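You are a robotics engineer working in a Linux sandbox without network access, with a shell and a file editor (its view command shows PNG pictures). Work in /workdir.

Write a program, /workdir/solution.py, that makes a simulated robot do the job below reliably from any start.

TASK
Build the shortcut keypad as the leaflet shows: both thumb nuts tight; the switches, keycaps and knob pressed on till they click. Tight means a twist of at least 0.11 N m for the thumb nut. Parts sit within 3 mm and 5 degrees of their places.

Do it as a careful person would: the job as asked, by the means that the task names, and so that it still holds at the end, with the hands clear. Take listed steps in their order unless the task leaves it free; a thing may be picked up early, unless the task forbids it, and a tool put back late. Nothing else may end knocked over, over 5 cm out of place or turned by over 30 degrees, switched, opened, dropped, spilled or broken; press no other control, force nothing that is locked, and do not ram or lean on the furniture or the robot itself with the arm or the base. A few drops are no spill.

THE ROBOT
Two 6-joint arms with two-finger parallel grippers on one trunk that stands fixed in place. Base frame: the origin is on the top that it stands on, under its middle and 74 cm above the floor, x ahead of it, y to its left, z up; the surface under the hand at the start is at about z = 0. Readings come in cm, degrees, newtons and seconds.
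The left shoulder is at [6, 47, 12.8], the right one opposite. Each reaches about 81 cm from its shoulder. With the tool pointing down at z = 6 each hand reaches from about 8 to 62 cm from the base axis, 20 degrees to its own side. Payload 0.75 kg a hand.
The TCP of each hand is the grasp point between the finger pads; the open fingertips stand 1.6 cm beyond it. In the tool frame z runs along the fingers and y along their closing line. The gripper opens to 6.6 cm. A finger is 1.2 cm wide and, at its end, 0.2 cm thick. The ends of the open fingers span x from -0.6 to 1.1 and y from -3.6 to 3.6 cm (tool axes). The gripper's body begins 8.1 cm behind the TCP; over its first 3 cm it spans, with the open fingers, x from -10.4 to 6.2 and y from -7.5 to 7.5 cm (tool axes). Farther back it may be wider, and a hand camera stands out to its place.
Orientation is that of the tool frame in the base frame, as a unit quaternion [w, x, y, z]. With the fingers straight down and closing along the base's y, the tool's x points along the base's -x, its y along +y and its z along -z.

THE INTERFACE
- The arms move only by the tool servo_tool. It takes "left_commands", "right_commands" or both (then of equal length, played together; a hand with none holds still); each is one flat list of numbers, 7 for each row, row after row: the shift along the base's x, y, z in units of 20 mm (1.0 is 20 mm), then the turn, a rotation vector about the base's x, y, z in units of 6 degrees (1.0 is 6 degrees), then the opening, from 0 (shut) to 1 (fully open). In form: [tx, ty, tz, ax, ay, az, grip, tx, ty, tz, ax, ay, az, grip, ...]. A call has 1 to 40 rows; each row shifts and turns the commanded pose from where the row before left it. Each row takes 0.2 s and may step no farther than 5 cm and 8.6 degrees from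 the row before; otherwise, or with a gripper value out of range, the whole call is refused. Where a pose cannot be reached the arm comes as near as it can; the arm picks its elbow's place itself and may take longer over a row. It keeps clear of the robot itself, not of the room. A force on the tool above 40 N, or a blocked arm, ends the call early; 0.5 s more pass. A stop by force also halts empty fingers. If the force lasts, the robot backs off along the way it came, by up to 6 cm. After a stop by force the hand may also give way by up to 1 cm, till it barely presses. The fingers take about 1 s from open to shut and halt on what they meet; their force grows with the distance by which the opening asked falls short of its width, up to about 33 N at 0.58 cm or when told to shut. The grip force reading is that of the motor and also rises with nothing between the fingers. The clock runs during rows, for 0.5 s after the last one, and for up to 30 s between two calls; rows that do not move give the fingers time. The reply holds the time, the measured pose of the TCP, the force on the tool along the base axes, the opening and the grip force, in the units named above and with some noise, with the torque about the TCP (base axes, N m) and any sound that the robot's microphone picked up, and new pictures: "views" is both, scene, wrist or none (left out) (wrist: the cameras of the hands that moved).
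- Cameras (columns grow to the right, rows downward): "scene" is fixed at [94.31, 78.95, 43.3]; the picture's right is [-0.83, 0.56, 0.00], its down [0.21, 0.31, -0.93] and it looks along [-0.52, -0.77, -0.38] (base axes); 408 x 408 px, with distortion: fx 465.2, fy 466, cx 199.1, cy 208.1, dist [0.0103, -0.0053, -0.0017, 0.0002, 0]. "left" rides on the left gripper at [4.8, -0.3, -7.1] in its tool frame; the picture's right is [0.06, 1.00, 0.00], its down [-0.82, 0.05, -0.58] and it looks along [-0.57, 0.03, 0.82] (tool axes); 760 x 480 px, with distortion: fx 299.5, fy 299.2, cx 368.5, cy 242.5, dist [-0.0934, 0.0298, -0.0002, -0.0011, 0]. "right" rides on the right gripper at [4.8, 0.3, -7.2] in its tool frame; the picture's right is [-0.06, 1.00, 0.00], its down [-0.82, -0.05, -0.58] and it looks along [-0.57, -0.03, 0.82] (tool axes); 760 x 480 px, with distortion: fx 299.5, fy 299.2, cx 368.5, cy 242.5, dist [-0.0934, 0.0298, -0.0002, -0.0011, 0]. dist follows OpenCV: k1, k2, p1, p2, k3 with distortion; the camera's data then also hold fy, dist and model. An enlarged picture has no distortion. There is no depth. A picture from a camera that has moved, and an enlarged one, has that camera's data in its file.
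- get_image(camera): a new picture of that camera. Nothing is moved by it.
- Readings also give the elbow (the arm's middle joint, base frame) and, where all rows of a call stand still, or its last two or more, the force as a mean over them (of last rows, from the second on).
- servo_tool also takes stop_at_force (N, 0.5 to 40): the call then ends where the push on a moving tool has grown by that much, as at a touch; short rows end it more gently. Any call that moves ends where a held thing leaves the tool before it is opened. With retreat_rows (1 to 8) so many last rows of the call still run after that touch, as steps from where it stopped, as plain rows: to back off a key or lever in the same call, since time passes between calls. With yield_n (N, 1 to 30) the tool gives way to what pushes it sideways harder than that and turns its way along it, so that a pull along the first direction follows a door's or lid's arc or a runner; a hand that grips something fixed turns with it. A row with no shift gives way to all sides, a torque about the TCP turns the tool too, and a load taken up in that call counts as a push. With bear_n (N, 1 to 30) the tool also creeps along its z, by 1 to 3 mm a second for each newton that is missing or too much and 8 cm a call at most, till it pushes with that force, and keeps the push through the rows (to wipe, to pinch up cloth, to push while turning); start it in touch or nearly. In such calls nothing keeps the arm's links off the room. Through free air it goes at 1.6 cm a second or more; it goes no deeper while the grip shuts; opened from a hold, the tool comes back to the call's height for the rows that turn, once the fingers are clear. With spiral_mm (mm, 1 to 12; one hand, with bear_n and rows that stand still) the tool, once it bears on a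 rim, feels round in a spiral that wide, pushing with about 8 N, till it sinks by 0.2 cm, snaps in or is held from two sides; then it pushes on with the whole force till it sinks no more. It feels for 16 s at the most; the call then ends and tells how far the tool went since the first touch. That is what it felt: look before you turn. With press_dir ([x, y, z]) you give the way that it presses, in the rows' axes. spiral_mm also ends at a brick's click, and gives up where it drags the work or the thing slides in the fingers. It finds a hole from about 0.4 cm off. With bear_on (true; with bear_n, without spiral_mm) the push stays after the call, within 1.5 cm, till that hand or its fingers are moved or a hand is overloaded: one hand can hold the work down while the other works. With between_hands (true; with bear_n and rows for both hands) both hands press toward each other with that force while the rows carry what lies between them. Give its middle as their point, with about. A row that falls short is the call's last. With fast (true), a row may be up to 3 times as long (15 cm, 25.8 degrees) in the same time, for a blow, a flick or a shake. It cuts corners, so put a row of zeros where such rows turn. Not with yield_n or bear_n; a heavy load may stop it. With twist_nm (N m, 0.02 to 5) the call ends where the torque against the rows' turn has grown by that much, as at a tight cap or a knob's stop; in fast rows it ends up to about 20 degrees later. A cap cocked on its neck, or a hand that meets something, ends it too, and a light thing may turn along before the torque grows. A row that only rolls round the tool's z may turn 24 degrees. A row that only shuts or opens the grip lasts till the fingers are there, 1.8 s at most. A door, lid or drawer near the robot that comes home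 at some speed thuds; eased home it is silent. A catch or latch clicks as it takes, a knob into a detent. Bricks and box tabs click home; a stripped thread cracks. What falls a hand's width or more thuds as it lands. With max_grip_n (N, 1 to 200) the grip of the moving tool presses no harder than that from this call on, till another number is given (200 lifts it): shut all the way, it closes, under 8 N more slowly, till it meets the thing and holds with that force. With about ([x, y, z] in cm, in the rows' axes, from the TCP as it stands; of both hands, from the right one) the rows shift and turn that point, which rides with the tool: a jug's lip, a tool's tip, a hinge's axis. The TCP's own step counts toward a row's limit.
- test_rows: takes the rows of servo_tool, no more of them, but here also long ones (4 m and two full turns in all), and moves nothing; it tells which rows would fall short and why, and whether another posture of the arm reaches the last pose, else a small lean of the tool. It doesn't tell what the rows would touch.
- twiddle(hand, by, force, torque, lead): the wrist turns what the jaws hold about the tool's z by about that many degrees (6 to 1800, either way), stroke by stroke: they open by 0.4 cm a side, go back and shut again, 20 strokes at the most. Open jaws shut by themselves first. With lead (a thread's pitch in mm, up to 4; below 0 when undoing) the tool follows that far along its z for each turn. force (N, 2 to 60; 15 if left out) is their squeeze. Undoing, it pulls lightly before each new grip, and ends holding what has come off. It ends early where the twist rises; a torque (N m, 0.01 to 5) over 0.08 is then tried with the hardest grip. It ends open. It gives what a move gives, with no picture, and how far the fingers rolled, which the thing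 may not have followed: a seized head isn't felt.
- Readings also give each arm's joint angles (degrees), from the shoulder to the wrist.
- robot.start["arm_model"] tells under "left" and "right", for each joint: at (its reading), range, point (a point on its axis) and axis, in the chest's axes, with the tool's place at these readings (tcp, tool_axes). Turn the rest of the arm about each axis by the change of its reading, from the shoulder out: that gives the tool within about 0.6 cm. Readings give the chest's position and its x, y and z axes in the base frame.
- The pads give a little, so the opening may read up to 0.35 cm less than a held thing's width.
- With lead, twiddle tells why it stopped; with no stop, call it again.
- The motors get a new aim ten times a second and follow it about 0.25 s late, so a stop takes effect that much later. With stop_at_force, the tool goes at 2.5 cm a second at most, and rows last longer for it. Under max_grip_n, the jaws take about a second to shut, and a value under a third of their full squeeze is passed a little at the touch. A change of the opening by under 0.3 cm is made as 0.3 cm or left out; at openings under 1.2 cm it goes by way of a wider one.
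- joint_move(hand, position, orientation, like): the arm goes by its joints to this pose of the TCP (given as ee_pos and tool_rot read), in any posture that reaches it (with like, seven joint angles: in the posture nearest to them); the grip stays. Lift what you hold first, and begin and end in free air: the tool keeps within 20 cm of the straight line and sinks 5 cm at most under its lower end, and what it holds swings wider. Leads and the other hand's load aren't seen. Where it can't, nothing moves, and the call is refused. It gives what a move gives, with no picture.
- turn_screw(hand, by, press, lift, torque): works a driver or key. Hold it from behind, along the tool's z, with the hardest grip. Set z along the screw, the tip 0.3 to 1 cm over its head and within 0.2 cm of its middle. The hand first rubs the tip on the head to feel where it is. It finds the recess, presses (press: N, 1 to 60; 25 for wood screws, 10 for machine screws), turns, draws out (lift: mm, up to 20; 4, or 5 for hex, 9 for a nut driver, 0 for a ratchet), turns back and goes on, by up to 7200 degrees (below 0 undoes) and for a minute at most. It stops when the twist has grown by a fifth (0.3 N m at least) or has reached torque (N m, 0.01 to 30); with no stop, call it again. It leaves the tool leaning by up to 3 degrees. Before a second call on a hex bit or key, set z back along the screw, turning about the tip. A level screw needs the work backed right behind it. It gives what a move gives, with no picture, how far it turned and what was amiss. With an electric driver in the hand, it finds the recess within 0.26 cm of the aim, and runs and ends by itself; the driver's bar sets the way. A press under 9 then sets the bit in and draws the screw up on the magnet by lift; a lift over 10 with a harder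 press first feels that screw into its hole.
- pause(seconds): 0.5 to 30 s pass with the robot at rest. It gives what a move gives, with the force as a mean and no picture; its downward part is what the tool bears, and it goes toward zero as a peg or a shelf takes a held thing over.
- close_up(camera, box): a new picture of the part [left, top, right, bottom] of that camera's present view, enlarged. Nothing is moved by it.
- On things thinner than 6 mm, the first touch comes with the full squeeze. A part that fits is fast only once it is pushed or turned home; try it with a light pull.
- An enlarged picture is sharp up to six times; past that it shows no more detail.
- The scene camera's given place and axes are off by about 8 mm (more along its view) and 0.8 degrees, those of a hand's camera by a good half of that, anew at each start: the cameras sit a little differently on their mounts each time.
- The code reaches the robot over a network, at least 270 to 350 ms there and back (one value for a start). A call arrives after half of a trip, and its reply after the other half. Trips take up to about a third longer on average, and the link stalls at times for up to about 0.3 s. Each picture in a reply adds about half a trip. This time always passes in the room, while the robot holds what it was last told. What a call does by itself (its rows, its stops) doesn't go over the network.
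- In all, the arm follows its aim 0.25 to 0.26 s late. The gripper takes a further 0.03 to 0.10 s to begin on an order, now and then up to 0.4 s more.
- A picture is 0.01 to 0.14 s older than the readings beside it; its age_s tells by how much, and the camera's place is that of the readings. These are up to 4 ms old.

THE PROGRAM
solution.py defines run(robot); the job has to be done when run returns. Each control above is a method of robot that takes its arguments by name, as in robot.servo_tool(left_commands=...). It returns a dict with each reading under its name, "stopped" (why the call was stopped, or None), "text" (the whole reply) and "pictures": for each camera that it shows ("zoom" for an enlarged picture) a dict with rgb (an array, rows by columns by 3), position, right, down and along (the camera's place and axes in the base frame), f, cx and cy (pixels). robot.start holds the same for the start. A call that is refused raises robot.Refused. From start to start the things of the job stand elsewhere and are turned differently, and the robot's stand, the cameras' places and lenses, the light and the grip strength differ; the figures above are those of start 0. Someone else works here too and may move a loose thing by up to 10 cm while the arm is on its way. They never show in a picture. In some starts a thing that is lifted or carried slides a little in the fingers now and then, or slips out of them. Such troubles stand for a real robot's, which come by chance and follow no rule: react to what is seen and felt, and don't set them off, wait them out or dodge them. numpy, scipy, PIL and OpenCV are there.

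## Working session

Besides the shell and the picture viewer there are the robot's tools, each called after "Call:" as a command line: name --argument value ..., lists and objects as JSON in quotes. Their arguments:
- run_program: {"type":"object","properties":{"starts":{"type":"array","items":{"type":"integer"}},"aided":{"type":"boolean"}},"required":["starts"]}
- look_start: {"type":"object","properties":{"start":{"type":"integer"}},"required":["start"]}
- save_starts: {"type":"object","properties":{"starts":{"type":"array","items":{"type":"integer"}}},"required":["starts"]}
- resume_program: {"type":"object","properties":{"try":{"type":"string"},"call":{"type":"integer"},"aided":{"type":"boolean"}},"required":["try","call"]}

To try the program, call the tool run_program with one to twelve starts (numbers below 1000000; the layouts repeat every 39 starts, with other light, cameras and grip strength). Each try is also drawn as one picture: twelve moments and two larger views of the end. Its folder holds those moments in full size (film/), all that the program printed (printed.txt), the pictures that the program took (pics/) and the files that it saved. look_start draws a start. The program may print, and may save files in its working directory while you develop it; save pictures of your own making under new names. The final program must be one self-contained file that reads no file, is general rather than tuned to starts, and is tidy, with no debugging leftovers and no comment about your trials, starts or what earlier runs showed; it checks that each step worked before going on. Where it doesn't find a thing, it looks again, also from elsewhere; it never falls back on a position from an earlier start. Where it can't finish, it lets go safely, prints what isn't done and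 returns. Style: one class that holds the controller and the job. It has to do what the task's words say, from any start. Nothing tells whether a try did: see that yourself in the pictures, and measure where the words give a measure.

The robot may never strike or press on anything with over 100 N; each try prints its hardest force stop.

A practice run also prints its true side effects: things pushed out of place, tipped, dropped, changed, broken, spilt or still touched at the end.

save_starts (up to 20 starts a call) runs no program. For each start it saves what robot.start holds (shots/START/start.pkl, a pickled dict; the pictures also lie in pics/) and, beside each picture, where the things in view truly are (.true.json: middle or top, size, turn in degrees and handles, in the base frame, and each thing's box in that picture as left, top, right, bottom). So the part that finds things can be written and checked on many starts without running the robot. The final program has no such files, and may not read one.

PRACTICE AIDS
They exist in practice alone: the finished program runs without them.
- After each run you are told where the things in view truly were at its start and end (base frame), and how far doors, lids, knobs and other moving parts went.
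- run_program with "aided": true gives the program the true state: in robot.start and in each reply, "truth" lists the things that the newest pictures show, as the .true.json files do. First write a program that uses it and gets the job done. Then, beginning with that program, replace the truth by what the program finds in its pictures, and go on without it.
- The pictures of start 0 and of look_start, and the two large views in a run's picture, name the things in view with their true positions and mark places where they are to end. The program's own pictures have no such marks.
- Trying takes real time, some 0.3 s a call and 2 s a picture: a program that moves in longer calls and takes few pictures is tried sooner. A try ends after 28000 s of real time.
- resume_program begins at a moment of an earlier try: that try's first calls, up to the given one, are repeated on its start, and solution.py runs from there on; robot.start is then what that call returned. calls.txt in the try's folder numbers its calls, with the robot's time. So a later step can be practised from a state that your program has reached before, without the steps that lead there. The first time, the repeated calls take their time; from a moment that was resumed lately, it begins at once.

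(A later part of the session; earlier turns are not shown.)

```bash
cd /workdir; sed -n 1,330p src/f_job.py
```

```text
    # ------------------------------------------------------------ finding things

    def body(self):
        """The case with the long part that lies uppermost in it, covered here and there by the small parts."""
        layers = [(SHAPES[name] if name in ('board', 'plate') else hiding(SHAPES[name]), flat(x, y, PARTS[name].seat))
                  for name, x, y in self.mounted]
        return alone('case') + layers[:3][-1:] + layers[3:]

    def placed(self, group):
        return [(shape, self.case @ at) for shape, at in group]

    def fittings(self):
        """The small parts that are mounted, as they stand in the room."""
        return self.placed(self.body()[2:])

    def lookouts(self, arm, target, yaw):
        """Up to four poses from which a hand's camera sees all round a point, the first looking toward about yaw."""
        poses = []
        for aside in (0, -35, 35, -70, 70, -110, 110, -145, 145, 180):
            options = [pinching(carry(flat(*target[:2], 0, yaw + aside), (-back, 0, LOOKOUT_HEIGHT)), yaw + aside, tilt)
                       for back, tilt in ((3, 20), (8, 20), (8, 0), (13, 0), (19, 0), (25, 0))]
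            poses += [option for option in options if self.spare(arm, option) > 1.5][:1]
        return poses[:4]

    def best_match(self, view, group, spots, spread):
        """Of some scanned spots, the place where the picture confirms most of a large thing, or None."""
        fits = [self.locate(view, group, spot, spread, restarts=10) for spot in spots[:5]]
        found = max(fits, key=lambda found: found.share ** 2 * found.count, default=None)
        sure = found and found.count > 60 and found.share > (0.6 if found.count > 180 else 0.72) and max(found.doubt[:2]) < 0.5
        return levelled(found.place, 0) if sure else None

    def spot_large(self, view, group, near, radius):
        """Scans a picture for a large thing on the bench and levels the hand by it. Gives its place, or None."""
        spots = scan(view, group, near[:3, 3], radius, np.arange(-60, 61, 6) + yaw_of(near), 1.0)
        spots = [spot for spot in spots if off_leaflet(self.leaflet, spot[:3, 3]) > 0 or self.left.tray is None]
        place = self.best_match(view, group, spots, (1.5, 1.5, 0.7, 3, 3, 6))
        if place is not None:
            found = self.level(view, group, place, 1.5)
            return levelled(found.place, 0) if found.levelled else None
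        return None

    def find_large(self, arm, title, group, near, yaw):
        self.make_way_for(arm)
        arm.grip = 1.0
        for lookout in self.lookouts(arm, near[:3, 3], yaw):
            self.travel(arm, lookout, LOOKOUT_HEIGHT)
            place = self.spot_large(self.look(arm), group, near, 22)
            if place is not None:
                return place
        raise LookupError(f'the {title} is nowhere to be seen')

    def find_case(self):
        arm = min(self.arms.values(), key=lambda arm: norm(arm.shoulder - self.case[:3, 3]))
        self.case = self.find_large(arm, 'case', self.body(), self.case, -70 * arm.side)
        self.case_lost = False

    def find_leaflet(self):
        for x, y, z in ((36, 17, 17), (36, 27, 17), (42, 17, 13), (33, 20, 17), (42, 27, 15)):
            self.travel(self.left, pinching((x, y, z), 0, 28), z)
            view = self.look(self.left)
            self.level(view, alone('tray'), self.left.tray)
            spots = scan(view, alone('leaflet'), (x - 6, y, 0), 16, np.arange(60, 121, 5), 1.0)
            place = self.best_match(view, alone('leaflet'), spots, (1, 1, 0.1, 0.7, 0.7, 3))
            if place is not None:
                return place
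        raise LookupError('the leaflet is nowhere to be seen')

    def square_up(self, arm):
        """Corrects a hand's heading by how far its tray seems to shift when the hand moves."""
        start = self.tool(arm)
        self.move(arm, pose(flat(yaw=self.heading(arm, start))[:3, 0] * -14) @ start)
        found = self.level(self.look(arm), alone('tray'), arm.tray, 1.0)
        way, slip = (self.tool(arm) - start)[:3, 3], (found.place - arm.tray)[:3, 3]
        angle = np.cross(way, slip)[2] / (way @ way)
        if found.levelled and abs(angle) < 0.15 and abs(way @ slip) < 0.06 * (way @ way):
            arm.twist[2] += angle
            arm.tray = levelled(self.tool(arm) @ inv(arm.eye) @ found.pose, 0)

    def survey(self):
        """Finds the trays, the leaflet and the case: roughly with the fixed camera, then well with the hands."""
        scene = view_of(self.robot.start['pictures']['scene'])

        def roughly(name, y):
            spots = scan(scene, alone(name), (48, y, 0), 24, np.arange(42, 139, 6), 1.0)
            return spots[0] if spots else flat(48, y, 0, 90)

        self.case = roughly('case', 0)
        for arm in (self.right, self.left):
            arm.tray = self.find_large(arm, 'tray', alone('tray'), roughly('tray', 28 * arm.side), 90 * arm.side)
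            self.square_up(arm)
        self.leaflet = self.find_leaflet()
        self.find_case()

    def off_case(self, point):
        return (np.abs(carry(inv(self.case), point)[:2]) - (10.2, 2.7)).max()

    def rest_height(self, name, point):
        """How high a loose part's underside lies at a point: on a tray, on the case or on the bench."""
        if self.off_case(point) < 0:
            return PLATE_TOP if len(self.mounted) >= 3 else PARTS[name].seat
        return PARTS[name].rest if any(off_tray(arm.tray, point) < 0 for arm in self.arms.values()) else 0.0

    def spot_part(self, view, name, near, radius):
        """Scans a picture for a loose part. Of several alike, gives the nearest to the point scanned about."""
        part, places, reference = PARTS[name], [], yaw_of(view.arm.tray)
        yaws = reference + (np.arange(-60, 61, 5) if part.long else (-30, 0, 30) if part.period else np.zeros(1))
        hidden = self.placed(self.body()) if near[2] < 1.5 and not part.long else self.fittings()
        taken = self.mirages + [self.case @ flat(x, y) for other, x, y in self.mounted if other == name]
        for spot in scan(view, alone(name), near, radius, yaws, 0.6 if part.long else 0.35):
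            for key, guess in ways_to_lie(name, spot, 60) if name in self.upset else [(name, spot)]:
                spread = (0.6, 0.6, 0.3, 1, 1, 3 if part.long else 15 if PARTS[key].period else 0.01)
                found = self.locate(view, alone(key), guess, spread, hidden)
                if is_part(view, key, found) and off_leaflet(self.leaflet, found.place[:3, 3]) > 1:
                    height = self.rest_height(name, found.place[:3, 3])
                    eye, seen = view.pose[:3, 3], found.place[:3, 3]
                    yaw = reference + wrap(yaw_of(found.place) - reference, part.period or 1e-9)
                    place = flat(*(eye + (seen - eye) * (height - eye[2]) / (seen - eye)[2]), yaw)
                    rank = norm(place[:2, 3] - near[:2]) // 2.5 * 100 * (name in ('switch', 'nut')) - found.share * found.count
                    if all(norm((other - place)[:2, 3]) > 1.6 for other in taken):
                        places.append((rank, place))
        return min(places, key=lambda option: option[0])[1] if places else None

    def find_part(self, arm, name):
        """Looks for a loose part where the last one was lost, if one was, on and about the hand's tray, and about the case."""
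        self.make_way_for(arm)
        if self.stray_seen:
            self.stray_seen = False
            return self.stray
        arm.grip, stray, self.stray = 1.0, self.stray, None
        for near in (stray, arm.tray, self.case)[stray is None:]:
            on_tray = near is arm.tray
            for lookout in self.lookouts(arm, near[:3, 3], 90 * arm.side)[:3 + on_tray]:
                self.travel(arm, lookout, LOOKOUT_HEIGHT - 4)
                view = self.look(arm)
                if on_tray:
                    found = self.level(view, alone('tray'), arm.tray, 1.5)
                    place = levelled(found.place, 0) if found.levelled else self.spot_large(view, alone('tray'), arm.tray, 14)
                    near = arm.tray = arm.tray if place is None else place
                for height in [PARTS[name].rest] if on_tray else (0.2, self.rest_height(name, self.case[:3, 3])):
                    place = self.spot_part(view, name, np.r_[near[:2, 3], height], 22 if height < 1.5 or on_tray else 15)
                    if place is not None:
                        return place
        self.mirages = []
        raise LookupError(f'no loose {PARTS[name].title} is to be seen')

    def level_beside(self, view, name, place):
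        """Levels a hand by the tray or the case, whichever is seen near a loose part. Gives the part's place, which
        goes along with the tray's."""
        arm, hidden = view.arm, [(SHAPES[name], place)]
        by_case = self.off_case(place[:3, 3]) < off_tray(arm.tray, place[:3, 3])
        if by_case and self.level(view, self.body(), self.case, 1.0, hidden).levelled:
            return place
        before, found = arm.tray, self.level(view, alone('tray'), arm.tray, 1.0, hidden)
        if found.levelled and found.share > 0.8 and max(found.doubt[:2]) < 0.5:
            arm.tray = levelled(found.place, 0)
        elif not (found.levelled or by_case):
            self.level(view, self.body(), self.case, 1.0, hidden)
        return arm.tray @ inv(before) @ place

    def study(self, arm, name, place, expected):
        """Looks closely at a part that may have tipped over. Gives the name for the way that it lies, and its place."""
        place, grasp = self.choose_grasp(arm, name, place, [])
        self.travel(arm, raised(place, 4) @ grasp, CARRY_HEIGHT)
        view = self.look(arm)
        place = self.level_beside(view, name, place)
        spot, options = self.spot_part(view, name, place[:3, 3], 2.5), []
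        view = self.look(arm, carry(place if spot is None else spot, UP * 0.7), 7.5)
        for key, guess in ways_to_lie(name, place if spot is None else spot, 30):
            found = self.locate(view, alone(key), guess, (0.3, 0.3, 0.3, 3, 3, 15 if PARTS[key].period else 0.01), self.fittings())
            if found.share > (0.75 if spot is None else 0.45):
                options.append((found.share + 0.07 * (key == name) + 0.01 * found.place[:3, 0] @ expected, key, found.place))
        if not options:
            self.mirages.append(place)
            raise LookupError(f'the {PARTS[name].title} is not where it seemed to be')
        _, key, place = max(options, key=lambda option: option[0])
        if key in (name, (name, 180)) and 180 in PARTS[name].rests:
            key = (name, 180) if shows_underside(view, name, place) else name
        return key, levelled(place, place[2, 3])

    def inspect(self, arm, name, place, slack, view=None):
        """Measures a part near its expected place, with an enlarged picture if it is small."""
        part, view = PARTS[name], view or self.look(arm)
        swing = 0.01 if not part.period else 3 if part.long else 6
        found = self.locate(view, alone(name), place, (slack, slack, 0.3, 1, 1, swing), self.fittings())
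        least = 0.3 if name in TIPPED else 0.5
        if not part.long and found.share > least:
            view = self.look(arm, found.place[:3, 3], 7.5)
            found = self.locate(view, alone(name), found.place, (0.1, 0.1, 0.3, 0.7, 0.7, swing / 2), self.fittings())
        if found.share < least:
            raise LookupError(f'the {part.title} is not where it was expected')
        return found.place

    def refit_load(self, view, slack):
        """Finds the held part between the fingers, where it may have slid or swung."""
        arm, load = view.arm, view.arm.load
        part = PARTS[load.name]
        spread = np.array([slack, 0.05, slack, 1, 12 * slack, 1 if part.period else 0.01])
        guess = arm.eye @ load.at
        search = 2 * slack * view.lens[0, 0] / norm(guess[:3, 3])
        found = fit(view, alone(load.name), guess, spread, view.blockers, search)
        if not part.long:
            unmoved = fit(view, alone(load.name), guess, spread * (0.3, 0.5, 0.1, 0.3, 0.1, 0.7), view.blockers, 0.3 * search)
            found = found if found.count > 1.12 * unmoved.count else unmoved
        if found.share > 0.45:
            load.at = inv(arm.eye) @ found.pose
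        return found.share > 0.45

    def check_load(self, view, slack):
        if not (self.refit_load(view, slack) or self.refit_load(view, 0.7)):
            raise RuntimeError(f'the {PARTS[view.arm.load.name].title} sits askew in the fingers')

    def check_load_closely(self, arm):
        self.check_load(self.look(arm, carry(self.tool(arm) @ arm.load.at, UP * 0.7), 7.5), 0.3)

    def sight(self, arm, slack, extra=()):
        """Measures the case, and the held part above it."""
        if arm.load and not PARTS[arm.load.name].period:
            self.check_load_closely(arm)
        view = self.look(arm)
        if arm.load:
            if PARTS[arm.load.name].period:
                self.check_load(view, 0.15)
            view.blockers.append((SHAPES[arm.load.name], arm.eye @ arm.load.at))
        for allowed in (slack, 2.0):
            found = self.level(view, self.body() + list(extra), self.case, allowed)
            if shows_case(found):
                self.case = levelled(found.place, 0)
                return view
        self.case_lost = True
        raise LookupError('the case is not where it was expected')

    # ------------------------------------------------------------ bringing the case within reach

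    def best_tilt(self, arm, places, points, yaw, tilts):
        """The most that an arm has to spare at all of some points on the case, with any one of some tilts."""
        return np.max([np.min([self.spare(arm, places @ pinching(point, yaw, tilt)) for point in points], 0).clip(None, 3.5)
                       - 0.03 * (tilt - tilts[0]) for tilt in tilts], 0)

    def spare_round(self, arm, places, stud, yaws):
        """What an upright hand has to spare over a stud while it faces each of these ways."""
        spots = np.broadcast_to(np.eye(4), places.shape).copy()
        spots[..., :3, 3] = (places @ flat(*stud, 2.8))[..., :3, 3]
        return np.array([self.spare(arm, spots @ pinching((0, 0, 0), yaw, 0, ROLL_AXIS)) for yaw in yaws])

    def nut_options(self, places, stud):
        """(spare, the hand that turns the nut, x): with an x, the left hand passes the nut on by way of the plate there."""
        def placing(arm, point, tilt):
            return self.spare(arm, places @ pinching((*point, PLATE_TOP + 2), 0, tilt)) + 0.5

        strokes = {name: minimum_filter1d(self.spare_round(arm, places, stud, range(0, 360, 30)), 6, axis=0, mode='wrap').max(0)
                   for name, arm in self.arms.items()}
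        direct = placing(self.left, stud, SMALL_TILTS[-1])
        options = [(np.minimum(strokes[name], direct).clip(None, 3.5) - 0.1 * (arm is self.right), arm, None)
                   for name, arm in self.arms.items()]
        for x in (3.0, 0.6, -1.8, -4.2):
            passed = [placing(self.left, (x, 0), SMALL_TILTS[-1]), placing(self.right, (x, 0), 0), placing(self.right, stud, 0)]
            options.append((np.min([strokes['right'], *passed], 0).clip(None, 3.5) - 0.5, self.right, x))
        return options

    def comfort(self, places, stage):
        """What the arms have to spare for a stage of the work, with the case at these places."""
        if stage == LAYING:
            return self.best_tilt(self.right, places, ((0, 0, 1), (0, -4, 5), (0, 4, 5)), 180, LONG_TILTS)
        if stage < KEYING:
            return np.max([option[0] for option in self.nut_options(places, STUDS[stage - 1])], 0)
        points = ((KEYS['red'], 0, 2.5), (KEYS['red'] - 1, 0, CARRY_HEIGHT), (DIAL, 0, 3))
        return np.minimum(self.best_tilt(self.left, places, points, 0, SMALL_TILTS[:2]),
                          self.best_tilt(self.left, places, points, 0, SMALL_TILTS[2:]))

    def gaps(self, places):
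        """How far the case stays from the leaflet and the end of the work area, and from the trays."""
        rim = spread_out(places, CASE_RIM)
        bounds = np.minimum(off_leaflet(self.leaflet, rim), self.left.tray[1, 3] + 11 - rim[..., 1])
        return bounds.min(-1), np.min([off_tray(arm.tray, rim).min(-1) for arm in self.arms.values()], 0)

    def case_grips(self, stage):
        """(arm, x, grasp) for the ways to hold the case. Once it is screwed together the left hand may lift it by its middle."""
        holds = [(arm, x, tilt) for arm in self.arms.values() for x, tilt in ((2.5, 18), (4.5, 18), (6.5, 20), (8, 25))]
        holds += [(self.left, 0, 20)] * (stage == KEYING)
        return [(arm, x, pinching((arm.side * x, 0, PARTS['case'].pinch), 90 - 90 * arm.side, tilt)) for arm, x, tilt in holds]

    def route(self, stage, least):
        """The first leg of the way to where the case suits a stage best, or None if it gains too little comfort there.

        A leg is an arm, its grasp, the places that the case passes, and how high it is held.
        """
        places, holds = bench_grid(self.leaflet), self.case_grips(stage)
        bounds, trays = self.gaps(places)
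        apart = norm(places[..., :2, 3] - self.case[:2, 3], axis=-1) + 10 * norm(places[..., :2, 0] - self.case[:2, 0], axis=-1)
        start = np.unravel_index(apart.argmin(), apart.shape)
        aloft, reach = trays < min(0.7, trays[start]), np.full((len(holds), *apart.shape), -np.inf)
        for layer, (arm, x, grasp) in zip(reach, holds):
            free = (bounds >= min(0.7, bounds[start])) & (~aloft | (x == 0))
            layer[free] = self.spare(arm, places[free] @ grasp)
        skew, gap = np.abs(BENCH_TURNS).clip(None, 45), np.minimum(bounds, trays)
        cramp = sum(np.clip(2.5 - room, 0, 2.5) ** 2 for room in (bounds, trays, reach)) - 0.3 * trays.clip(None, 0)
        barred = np.where(reach > -0.5, 0, np.inf)
        fees = barred + 60 * np.maximum(1.2 - reach, 0) + np.reshape([25 + x for _, x, _ in holds], (-1, 1, 1, 1))
        costs = travel_costs(barred + 1 + skew / 15 + cramp, fees, start)
        cells = np.argwhere(np.isfinite(costs.min(0)) & (gap > 1) & (apart > apart[start]))
        price = (costs.min(0) + 40 * np.maximum(2 - gap, 0) ** 2 + skew)[tuple(cells.T)]
        for later in range(stage, KEYING + 1):
            lack = np.maximum(3 - self.comfort(places[tuple(cells.T)], later), 0)
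            price += 100 * lack ** 2 if later == stage else np.minimum(12 * lack ** 2, 40)
            order = np.argsort(price)[:2000]
            cells, price = cells[order], price[order]
        if not len(cells) or self.comfort(places[tuple(cells[0])], stage) < least:
            return None
        hold, way = first_leg(costs, fees, start, tuple(cells[0]))
        arm, _, grasp = holds[hold]
        return arm, grasp, places[way], 3.5 if aloft[way].any() else 0.3

    def bring_case(self, stage):
        """Moves the case till the arms can do this stage of the work on it with ease."""
        enough = 0.5 if stage == self.stage else 2.2
        for _ in range(5):
            now = self.comfort(self.case, stage)
            leg = self.route(stage, now + 0.7) if now < enough else None
            if leg is None:
                break
            self.shift_case(*leg)
        if self.comfort(self.case, stage) < -0.5:
            raise RuntimeError('there is no room to work on the case')
        self.stage = stage

    def shift_case(self, arm, grasp, way, height):
        """Slides or carries the case along a way."""
        self.make_way_for(arm)
        arm.grip, expected = 1.0, self.case
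        for above in (8, 4):
```

```bash
cd /workdir; sed -n 330,720p src/f_job.py
```

```text
        for above in (8, 4):
            self.travel(arm, raised(self.case, above) @ grasp, 8)
            self.sight(arm, 1.0)
        if norm(between(expected, self.case)[:3]) > 2.5:
            return
        self.settle(arm, raised(self.case, 2.2) @ grasp, 0.2, height=0.4)
        self.settle(arm, self.case @ grasp, 0.2, 3, height=0.25)
        self.clasp(arm, 'case', self.case)
        self.settle(arm, raised(self.case, height) @ inv(arm.load.at), 0.4, 3, height=0.5)
        for last in way[::-1][:-1:3][::-1]:
            self.move(arm, raised(last, height) @ inv(arm.load.at), pace=1.5)
            self.case = levelled(self.tool(arm) @ arm.load.at, 0)
        self.settle(arm, raised(last, 0.2) @ inv(arm.load.at), 0.3, 2, height=0.5)
        self.move(arm, raised(last, -0.1) @ inv(arm.load.at), pace=1, touching=True)
        self.case = levelled(self.tool(arm) @ arm.load.at, 0)
        self.release(arm, 6)
        self.sight(arm, 1.0)

    # ------------------------------------------------------------ taking and leaving parts

    def finger_room(self, tool, width):
        """How far the opened fingers stay from the trays' rims, and from the case or from what stands on it."""
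        blades = carry(tool, [(x, side * (width / 2 + 0.8 + 0.45 * up), FINGERTIP - up)
                              for up in (0, 0.8, 1.6, 2.4) for x in (-0.15 - 0.37 * up, 0.8 + 0.2 * up) for side in (-1, 1)])
        gaps = [np.maximum(np.abs(off_tray(arm.tray, blades) + 0.3) - 0.4, blades[:, 2] - 1.1).min() for arm in self.arms.values()]
        local = carry(inv(self.case), blades)
        if local[:, 2].min() < PLATE_TOP:
            return min(*gaps, (np.abs(local) - (10.2, 2.7, PLATE_TOP)).max(1).min() - 0.2)
        local = local[:4]
        standing = [*STUDS, (DIAL, 0), *((x, y) for _, x, y in self.mounted[3:])]
        others = [spot for spot in standing if norm(local.mean(0)[:2] - spot) > 1]
        return norm(local[:, None, :2] - others, axis=2).min() - 1.2

    def choose_grasp(self, arm, name, place, seats):
        """A part's place, turned as its symmetry allows, and the tool's pose in it that suits that place and its seats."""
        part, options = PARTS[name], []
        ways = [(180, tilt) for tilt in LONG_TILTS] if part.long else [(0, tilt) for tilt in SMALL_TILTS] + [(180, 0)]
        for (yaw, tilt), angle in product(ways, range(0, 360, 360 if part.long else part.period or 30)):
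            turned = place @ flat(yaw=angle)
            dip = 0 if part.long else 0.4 * np.sin(np.radians(tilt))
            grasp = pinching(UP * max(part.pinch + dip, 0.2 - place[2, 3]), yaw, tilt)
            spare = min(self.spare(arm, frame @ grasp) for frame in (turned, raised(turned, 5), *seats))
            outward = arm.side * (carry(turned @ grasp, (-10.4, 0, -8.1))[1] - arm.tray[1, 3]) - 13
            merit = min(spare, 3) + 4 * min(spare, 0) - 0.03 * tilt - 0.1 * (yaw > 0) - 0.6 * (angle > 0) - 0.1 * max(outward, 0)
            if not part.long:
                merit += 6 * min(self.finger_room(turned @ grasp, part.width) - 0.3, 0)
                merit -= 4 * sum(abs(wrap(yaw_of(turned) - blocked, 180)) < 20 for blocked in self.shunned)
            options.append((merit, turned, grasp))
        return max(options, key=lambda option: option[0])[1:]

    def clasp(self, arm, name, place):
        self.set_opening(arm, 0)
        arm.load = Record(name=name, at=inv(self.tool(arm)) @ place, source=place)
        if not self.is_holding(arm):
            raise RuntimeError(f'the fingers missed the {PARTS[name].title}')

    def release(self, arm, rise):
        """Opens the fingers a little wider than what they hold and lifts them clear."""
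        load, arm.load = arm.load, None
        self.set_opening(arm, PARTS[load.name].width + 1.2)
        self.move(arm, raised(self.tool(arm), rise))

    def pick(self, arm, name, place, grasp):
        """Closes in on a part, measuring it on the way down, takes it and lifts it."""
        part, rest, self.stray = PARTS[name], place[2, 3], place
        arm.grip = min((part.width + (0.7 if self.shunned else 1.3)) / FULL_OPENING, 1)
        for height, slack in ((5, 0.8), (2, 0.4)):
            self.travel(arm, raised(place, height) @ grasp, CARRY_HEIGHT)
            view = self.look(arm)
            if name in ('board', 'plate'):
                self.level(view, alone(name), place, slack)
            elif height > 2 or self.off_case(place[:3, 3]) < 0:
                place = self.level_beside(view, name, place)
            seen = self.inspect(arm, name, place, slack, view)
            place = levelled(seen, rest if part.long else seen[2, 3])
        if part.long:
            self.settle(arm, raised(place, 1.4) @ grasp, 0.15, 3, height=0.3)
        self.move(arm, place @ grasp, pace=1.5, touching=True)
        if (self.tool(arm) - place @ grasp)[2, 3] > 0.55:
            self.shunned.append(yaw_of(place))
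            raise RuntimeError(f'the fingers do not get down beside the {part.title}')
        self.settle(arm, place @ grasp, 0.12, 5, height=0.1)
        self.clasp(arm, name, place)
        arm.load.at[1, 3], self.shunned = 0, []
        self.move(arm, raised(place, 4.5) @ grasp)
        if part.long:
            self.check_load(self.look(arm), 0.2)
        elif name not in TIPPED:
            self.check_load_closely(arm)

    def set_down(self, arm, place):
        """Stands the held part on a level spot and lets go of it."""
        self.travel(arm, raised(place, 0.7) @ inv(arm.load.at), CARRY_HEIGHT + 0.5)
        self.settle(arm, raised(place, 0.5) @ inv(arm.load.at), 0.15, 3, height=0.2)
        self.move(arm, raised(place, -0.15) @ inv(arm.load.at), pace=1, touching=True)
        self.release(arm, 4)

    def strain(self, arm, tool):
        """By how much a steeply leaning hand lacks reach, or room beside the case and within the work area."""
        floor, wrist = carry(tool, HAND_FLOOR), np.degrees(joints_for(arm.shoulder, tool)[4:])
        off_case = (np.abs(carry(inv(self.case), floor)) - (10.2, 2.7, 4.3)).max(1).min()
        inside = np.maximum(self.left.tray[1, 3] + 13 - floor[:, 1], floor[:, 2] - 9).min()
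        return max(1.2 - min(self.spare(arm, tool), *((122, ROLL_LIMIT) - np.abs(wrist)) / 3, off_case, inside), 0)

    def tumble(self, arm, name, place):
        """Turns a tipped part back: takes it with the hand leaning one way, and sets it down leaning the other way.

        Gives the direction in which the part's top then points, if it is not yet upright.
        """
        part, middle, takes, puts = PARTS[name], corners(SHAPES[name])[:, 2].max() / 2, [], []
        for angle, (yaw, tilts) in product(range(0, 360, part.period or 30), SWINGS.items()):
            for lost, tilt in enumerate(tilts):
                beyond = (middle - 0.2 - 0.5 * abs(np.sin(np.radians(tilt)))) / np.cos(np.radians(tilt))
                turned, grasp = place @ flat(yaw=angle), pinching(UP * middle, yaw, tilt) @ flat(z=min(beyond, 0.4))
                cramp = 6 * max(0.3 - self.finger_room(turned @ grasp, part.width), 0)
                cramp += 0.06 * abs(tilt) * (self.off_case(place[:3, 3]) < 0 or len(self.shunned) > 0)
                cramp += 4 * sum(abs(wrap(yaw_of(turned) - blocked, 180)) < 20 for blocked in self.shunned)
                strain = sum(self.strain(arm, raised(turned, height) @ grasp) for height in (0, 5))
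                takes.append((0.3 * lost + cramp + 2 * strain, turned, grasp, yaw))
        _, turned, grasp, yaw = min(takes, key=lambda option: option[0])
        self.pick(arm, name, turned, grasp)
        spots = [arm.tray @ spot for spot in self.vacant] or [place]
        for spot, way, (lost, tilt) in product(spots, range(0, 360, 15), enumerate(SWINGS[yaw][:-4:-1])):
            tool, again = (pinching(carry(spot, UP * 0.8), way, lean) for lean in (tilt, SWINGS[yaw][0]))
            strain = self.strain(arm, tool) + self.strain(arm, raised(tool, 5)) + 0.3 * self.strain(arm, again)
            puts.append((0.3 * lost + 2 * strain - 0.03 * min(self.spare(arm, tool), 5), spot, tool))
        _, spot, tool = min(puts, key=lambda option: option[0])
        goal = tool @ arm.load.at
        goal = raised(goal, spot[2, 3] + 0.25 - carry(goal, corners(SHAPES[name]))[:, 2].min())
        self.travel(arm, raised(goal, 3) @ inv(arm.load.at), CARRY_HEIGHT + 0.5)
        goal = self.level_beside(self.look(arm), name, goal)
        self.set_down(arm, goal)
        self.stray = goal
        return np.cross(goal[:3, 1], UP)

    def find_upright(self, arm, name):
        """Finds a small part, and stands it up first if it has fallen over."""
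        expected = np.zeros(3)
        for _ in range(6):
            lying, place = name, self.find_part(arm, name)
            if name in self.upset:
                lying, place = self.study(arm, name, place, expected)
            if lying == name:
                self.vacant += [inv(arm.tray) @ place] * int(off_tray(arm.tray, place[:3, 3]) < -2)
                return place
            expected = self.tumble(arm, lying, place)
        raise RuntimeError(f'the {PARTS[name].title} will not stand upright')

    def recover(self):
        """After a setback: lays a part that is still held back where it came from, and lifts the hands clear."""
        for arm in self.arms.values():
            try:
                if arm.load and arm.load.name != 'case':
                    if self.is_holding(arm):
                        self.stray = arm.load.source
                        self.set_down(arm, arm.load.source)
                    else:
                        self.stray = self.tool(arm) @ arm.load.at
            except SETBACKS as setback:
                print(f'Then {setback}.')
            try:
                if arm.load:
                    self.release(arm, 2)
                if not arm.parked:
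                    self.move(arm, raised(self.tool(arm), max(10 - self.tool(arm)[2, 3], 0)))
            except SETBACKS as setback:
                print(f'Then {setback}.')

    # ------------------------------------------------------------ mounting parts

    def over(self, arm, seat, height, offset=(0, 0)):
        """The tool pose that holds its part above a seat on the case."""
        return self.case @ flat(*offset, height) @ seat @ inv(arm.load.at)

    def bring_over(self, arm, seat):
        """Carries a small part to just above its seat, measuring both on the way down."""
        self.travel(arm, self.over(arm, seat, CARRY_HEIGHT), CARRY_HEIGHT)
        self.sight(arm, 1.0)
        self.move(arm, self.over(arm, seat, PARTS[arm.load.name].hover + 0.7))
        self.sight(arm, 0.3)

    def sinks(self, arm, goal, limit):
        """Lowers the held part, and tells whether it got below a height."""
        self.move(arm, goal, pace=1, touching=True)
        return (self.tool(arm) @ arm.load.at)[2, 3] < limit

    def is_centred(self, arm, seat):
        """Whether a picture confirms that the held part has sunk onto its seat and not beside it."""
        self.sight(arm, 0.3)
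        x, y, z = (inv(self.case @ seat) @ self.tool(arm) @ arm.load.at)[:3, 3]
        return np.hypot(x, y) < 0.2 and z < PARTS[arm.load.name].blocked - 0.03

    def lower_on(self, arm, seat, span=1.0):
        """Lowers the held part till it has found its stud, hole or stem, feeling round about while it is blocked.

        A round part swings unseen in the fingers each time that it is blocked, so it gets few tries on one grip.
        """
        part = PARTS[arm.load.name]
        depths = [(part.probe, part.blocked)] + [(part.seat - 0.05, part.seat + 0.45)] * (part.long)
        for offset in [(0, 0), *islice(self.probes, len(PROBES) if part.period else 3)]:
            self.settle(arm, self.over(arm, seat, part.hover, offset), 0.05 + 0.002 * span, 10, span, 0.12)
            sunk = all(self.sinks(arm, self.over(arm, seat, aim, offset), limit) for aim, limit in depths)
            if sunk and (part.period or self.is_centred(arm, seat)):
                return offset
            self.move(arm, self.over(arm, seat, part.hover + 0.6, offset))
            if part.long:
                self.check_load(self.look(arm), 0.4)
            else:
                self.sight(arm, 0.3)
        raise RuntimeError(f'the {part.title} does not go onto its seat')

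    def is_seated(self, arm, name, seat, height):
        """Tells from a picture whether a part sits so high on its seat; if not, notes where it is."""
        part, view = PARTS[name], self.look(arm)
        place = self.case @ raised(seat, height)
        case = self.level(view, alone('case') if part.long else self.body(), self.case, 0.5, [(SHAPES[name], place)])
        measured = shows_case(case)
        self.case_lost = not measured and name != 'plate'
        if measured:
            self.case = levelled(case.place, 0)
            place = self.case @ raised(seat, height)
        if not part.long:
            view = self.look(arm, place[:3, 3], 7.5)
        hidden = self.placed(self.body()) if name == 'weight' else self.fittings()
        found = self.locate(view, alone(name), place, (0.3, 0.3, 0.4, 3, 3, 3 if part.period else 0.01), hidden)
        miss = between(place, found.place)
        highest = 0.1 if name == 'weight' else 0.6 if name == 'plate' else 0.27
        seated = found.share > 0.45 and norm(miss[:2]) < 0.3 and -0.6 < miss[2] < highest and np.degrees(norm(miss[3:])) < 5
        self.stray_seen = not seated and found.share > 0.8
        self.stray = None if seated else levelled(found.place, found.place[2, 3]) if self.stray_seen else place
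        return seated

    def lay_in(self, name):
        """Lays the weight in its pocket, or the board or the plate over the studs, which they hide from above."""
        arm, part, seat = self.right, PARTS[name], np.eye(4)
        place = self.find_part(arm, name)
        self.pick(arm, name, *self.choose_grasp(arm, name, place, [self.case @ flat(0, y, 5.5) for y in (-4, 4)]))
        sightings = []
        for side, height in ((0, 6), (0, 2.3)) if name == 'weight' else ((-4, 5.5), (-4, 3.5), (4, 3.5)):
            self.travel(arm, self.over(arm, seat, height, (0, side)), 5)
            self.sight(arm, 1.0)
            sightings.append(self.case)
        if name == 'weight':
            self.settle(arm, self.over(arm, seat, part.hover), 0.045, 20, 5.5, 0.18)
        else:
            self.case = stepped(sightings[1], between(*sightings[1:]) / 2)
            self.travel(arm, self.over(arm, seat, part.hover + 1), 5)
            self.check_load(self.look(arm), 0.15)
            self.lower_on(arm, seat, 8.6)
        self.release(arm, 5)
        if not self.is_seated(arm, name, seat, part.seat):
            raise RuntimeError(f'the {part.title} is not in its place')

    def press_on(self, name, x):
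        """Sets a switch, a keycap or the knob on its seat and presses till it clicks."""
        arm, part, seat = self.left, PARTS[name], flat(x)
        place = self.find_upright(arm, name)
        place, grasp = self.choose_grasp(arm, name, place, [self.case @ flat(x, 0, z) for z in (part.seat, CARRY_HEIGHT)])
        self.pick(arm, name, place, grasp)
        self.bring_over(arm, seat)
        self.clicked = False
        offset = self.lower_on(arm, seat)
        self.push(arm, self.over(arm, seat, part.seat, offset), (0.3, 0.6))
        self.relax(arm)
        self.stray = levelled(self.tool(arm) @ arm.load.at, part.seat)
        self.release(arm, 2.5)
        for _ in range(3):
            if not self.clicked:
                self.press_with_tips(arm, name, self.inspect(arm, name, self.stray, 0.3), grasp)
        self.move(arm, raised(self.tool(arm), 1.5))
        if not (self.is_seated(arm, name, seat, part.seat) or self.clicked):
            raise RuntimeError(f'the {part.title} is not in its place')
        return self.clicked

    def push(self, arm, level, depths):
        """Aims ever deeper below a pose, which presses ever harder, till there is a click or the push is firm."""
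        drift = np.zeros(3)
        for depth in depths:
            if self.clicked or self.reply[arm.name + '_contact_force'][2] > 31:
                break
            self.move(arm, pose(-drift - depth * UP) @ level, pace=1, touching=True)
            drift += 0.7 * (self.tool(arm) - level)[:3, 3] * (1, 1, 0)

    def press_with_tips(self, arm, name, place, grasp):
        """Presses on the middle of a part's top with the shut fingertips."""
        part, tilt = PARTS[name], lean_of(grasp)
        yaw = yaw_of(self.case @ grasp @ pose(rotation=DOWN))
        top = pinching((*place[:2, 3], part.seat + part.top), yaw, tilt, PAD_MIDDLE - 0.35 * (tilt > 5))
        self.set_opening(arm, 0)
        self.settle(arm, raised(top, 0.8), 0.08, 8, height=0.2)
        self.push(arm, top, np.arange(0.3, 3.4, 0.25))
        self.move(arm, raised(top, 2))
        self.set_opening(arm, part.width + 1.2)

    def start_nut(self, stud, x):
        """Sets a nut on a stud, where its thread catches. With an x, the left hand passes it to the right one there."""
        arm, seat = self.left, flat(*stud)
        place = self.find_upright(arm, 'nut')
        spot = seat if x is None else flat(x)
        self.pick(arm, 'nut', *self.choose_grasp(arm, 'nut', place, [self.case @ raised(spot, z) for z in (3, CARRY_HEIGHT)]))
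        if x is not None:
            self.travel(arm, self.over(arm, spot, CARRY_HEIGHT - 1), CARRY_HEIGHT)
            self.sight(arm, 1.0)
            self.set_down(arm, self.case @ raised(spot, PLATE_TOP))
            self.stray = self.case @ raised(spot, PLATE_TOP)
            arm, grasp = self.right, pinching(UP * 0.5, 0)
            self.make_way_for(arm)
            self.travel(arm, self.case @ raised(spot, PLATE_TOP + 5) @ grasp, CARRY_HEIGHT + 2)
            self.sight(arm, 1.0, [(SHAPES['nut'], raised(spot, PLATE_TOP))])
            self.pick(arm, 'nut', self.case @ raised(spot, PLATE_TOP), grasp)
        self.bring_over(arm, seat)
        self.lower_on(arm, seat)
        self.relax(arm)
        self.release(arm, 4)
        if not self.is_seated(arm, 'nut', seat, THREAD_START):
            raise RuntimeError('the thumb nut has not caught on its stud')

    def stroke_for(self, arm, stud):
        """The way that a hand faces at the start of its longest free stroke on a stud, and that stroke's angle."""
        yaws = self.heading(arm, self.case @ flat(*stud)) + np.arange(150, -151, -10)
        spare = self.spare_round(arm, self.case, stud, yaws)
        runs, _ = label(spare > min(2, minimum_filter1d(spare, 13, mode='constant', cval=-99).max()) - 0.01)
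        longest = yaws[runs == np.bincount(runs)[1:].argmax() + 1]
        return longest[0], longest[0] - longest[-1]

    def nut_on(self, stud):
        """A started nut in the case's frame, as far down as its turns have brought it."""
        return SHAPES['nut'], flat(*stud, max(THREAD_START - NUT_PITCH * self.started[stud] / 360, PLATE_TOP))

    def regrip_nut(self, arm, stud):
        """Opens, rolls back, takes the nut anew and bears on it, so that the case stays put. Gives the stroke's angle."""
        arm.load = None
        self.set_opening(arm, 3.6)
        yaw, stroke = self.stroke_for(arm, stud)
        heading = self.heading(arm, self.tool(arm))
        back = wrap(yaw - heading) - wrap(yaw_of(self.tool(arm) @ pose(rotation=DOWN)) - heading)
        if abs(back) > 5:
            self.move(arm, raised(self.tool(arm), max(PLATE_TOP + FINGERTIP + 1 - self.tool(arm)[2, 3], 0.3)))
            self.roll(arm, -back, 24)
        self.sight(arm, 0.4, [self.nut_on(stud)])
        self.settle(arm, pinching(carry(self.case, (*stud, 2.9)), yaw, 0, ROLL_AXIS), 0.12, 5, height=0.12)
        self.clasp(arm, 'nut', self.case @ flat(*stud, PLATE_TOP))
        arm.load = None
        self.bear_down(arm, stud, 0.2)
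        return stroke

    def bear_down(self, arm, stud, depth):
        """Presses on a held nut, leaning against the arm's bending and onto the case's far end, which then resists turning."""
        tool = self.tool(arm)
        ways = flat(yaw=self.heading(arm, tool))[:3, 0] - np.sign(stud[0]) * self.case[:3, 0]
        lean = turn(np.cross(UP, ways) * np.radians(1.4 * depth))
        self.move(arm, pose(tool[:3, 3] - depth * UP, lean @ tool[:3, :3]), touching=True)

    def twist(self, arm):
        """The torque with which the nut resists the wrist, in N m."""
        return -np.dot(self.reply[arm.name + '_moment'], self.read(arm)[:3, 2])

    def screw_on(self, stud):
        """Starts a nut on a stud, runs it down stroke by stroke and makes it tight."""
        _, arm, x = max(self.nut_options(self.case, stud), key=lambda option: option[0])
        if stud not in self.started:
            self.start_nut(stud, x)
            self.started[stud] = 0.0
        self.make_way_for(arm)
        arm.grip = 3.6 / FULL_OPENING
        self.travel(arm, pinching(carry(self.case, (*stud, 6.5)), self.stroke_for(arm, stud)[0], 0, ROLL_AXIS), CARRY_HEIGHT + 1)
        self.sight(arm, 1.0, [self.nut_on(stud)])
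        while self.started[stud] < 4000:
            stroke = self.regrip_nut(arm, stud)
            if self.started[stud] + stroke < FREE_RUN:
                self.started[stud] += self.roll(arm, stroke, 24, NUT_PITCH, twist_nm=0.1)
                if self.reply['stopped']:
                    self.started[stud] = FREE_RUN
            elif self.snug_up(arm, stud, stroke):
                self.set_opening(arm, 4)
                self.move(arm, raised(self.tool(arm), 4))
                if not self.is_seated(arm, 'nut', flat(*stud), PLATE_TOP):
                    raise RuntimeError('the thumb nut is not down on the plate')
                return
        raise RuntimeError('the thumb nut does not get tight')

    def snug_up(self, arm, stud, stroke):
        """Turns a nut in short steps, and in shorter ones once it resists. Tells whether the twist got high enough."""
        self.bear_down(arm, stud, 0.55)
        twists = [0.0, 0.0]
        while stroke > 0 and np.mean(twists[-2:]) < SNUG_TWIST and sum(twist > SEAT_TWIST for twist in twists) < 8:
            step = 4 if twists[-1] > SEAT_TWIST else 15
            self.started[stud] += self.roll(arm, step, step, NUT_PITCH) if twists[-1] < SNUG_TWIST + 0.04 else 0
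            twists.append(self.twist(arm))
            stroke -= step
        return np.mean(twists[-2:]) > SNUG_TWIST - 0.04
```

```bash
cd /workdir; sed -n 721,900p src/f_job.py; ls dev | head -150 | tr '\n' ' '; ls; cat dev/tr.sh; cat dev/lib.py; cat dev/mk.sh
```

```text
    # ------------------------------------------------------------ the job

    def mount(self, name, x, y):
        """One step of the leaflet, begun anew after a setback."""
        self.probes, self.shunned, self.mirages, self.stray, self.stray_seen = cycle(PROBES), [], [], None, False
        for _ in range(12):
            try:
                if self.case_lost:
                    self.find_case()
                if name == 'nut':
                    self.bring_case(1 + STUDS.index((x, y)))
                    self.screw_on((x, y))
                elif PARTS[name].top:
                    self.bring_case(KEYING)
                    if not self.press_on(name, x):
                        print(f'The {PARTS[name].title} is pressed home firmly, but no click was heard.')
                else:
                    self.bring_case(LAYING)
                    self.lay_in(name)
                self.mounted.append((name, x, y))
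                return
            except SETBACKS as setback:
                print(f'Setback with the {PARTS[name].title}: {setback}.')
                if PARTS[name].rests:
                    self.upset.add(name)
                self.recover()
        raise RuntimeError(f'the {PARTS[name].title} could not be mounted')

    def build(self):
        try:
            self.survey()
            for step in STEPS:
                self.mount(*step)
            print('The keypad is built.')
        except SETBACKS as failure:
            self.recover()
            missing = ', '.join(PARTS[name].title for name, _, _ in STEPS[len(self.mounted):])
            print(f'Stopped, as {failure}. Not mounted: {missing}.')
        for arm in self.arms.values():
            try:
                self.park(arm)
            except SETBACKS as setback:
                print(f'The {arm.name} hand could not be parked: {setback}.')


def run(robot):
    KeypadBuilder(robot).build()
ba.py ba2.py chains.pkl core0.py e31.py e32.py e90.py e91.py ed.py eng.py errA.pkl grid.py k1.py k2.py k3.py k4.py k5.py k6.py kin.py knob.pkl lay.py lay2.py lib.py m.png m0.png m1.png m2.png m3.png mk.sh mont.py nutset.pkl o1.txt o2.txt p.py plan1.py plan2.py plan3.py plan4.py plan5.py plan6.py s1.py s2.py src_037 sum.sh t1.py t10.py t11.py t12.py t2.py t20.py t21.py t3.py t30.py t31.py t32.py t33.py t34.py t35.py t36.py t37.py t38.py t39.py t4.py t40.py t41.py t42.py t43.py t44.py t45.py t46.py t47.py t48.py t49.py t5.py t50.py t51.py t52.py t53.py t54.py t55.py t56.py t57.py t58.py t58b.py t59.py t6.py t60.py t61.py t62.py t63.py t64.py t7.py t70.py t71.py t72.py t73.py t74.py t75.py t76.py t8.py t9.py top.py tr.sh truth.py NOTES.md
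__pycache__
dev
pics
runs
shots
solution.py
src
start0
#!/bin/bash
# tr.sh run from to [grep -v pattern]
awk -v a=$2 -v b=$3 '{ if ($1+0==$1) n=$1; if (n>=a && n<=b) print }' /workdir/runs/$1/trace.txt | sed 's/from \[[^]]*\] //; s/-0\.00/0/g; s/ 0\.00/ 0/g; s/\.00\b//g; s/\b0\./\./g; s/  */ /g' | grep -v "${4:-zzz}" | cut -c1-${W:-200}
import glob
exec(''.join(open(f).read() for f in sorted(glob.glob('/workdir/src/[a-f]_*.py')))+open('/workdir/src/dev_hooks.py').read())
import json
def rv(run, n):
    """view n of a run"""
    vs = sorted(glob.glob(f'/workdir/runs/{run}/v*.pkl')); ps = [p for p in sorted(glob.glob(f'/workdir/runs/{run}/pics/*.png'), key=lambda p: int(os.path.basename(p).split('_')[0])) if not os.path.basename(p).startswith('000_')]
    i = vs.index(f'/workdir/runs/{run}/v{n:04d}.pkl'); v = Record(**pickle.load(open(vs[i], 'rb')))
    v.rgb = cv2.GaussianBlur(cv2.imread(ps[i - len(vs)])[..., ::-1].astype(np.float32) / 255, (0, 0), 0.7); v.hsv = cv2.cvtColor(v.rgb, cv2.COLOR_RGB2HSV); v.maps = {}
    return v
def views(run): return [int(p[-8:-4]) for p in sorted(glob.glob(f'/workdir/runs/{run}/v*.pkl'))]
#!/bin/bash
# usage: mk.sh ['python lines']  -> solution.py with dev hooks ;  mk.sh final -> clean file
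cd /workdir/src
if [ "$1" = final ]; then cat [a-f]_*.py > ../solution.py; else (cat [a-f]_*.py dev_hooks.py x_log.py; printf '%s\n' "$@") > ../solution.py; fi
python3 -m py_compile ../solution.py && wc -l ../solution.py
```

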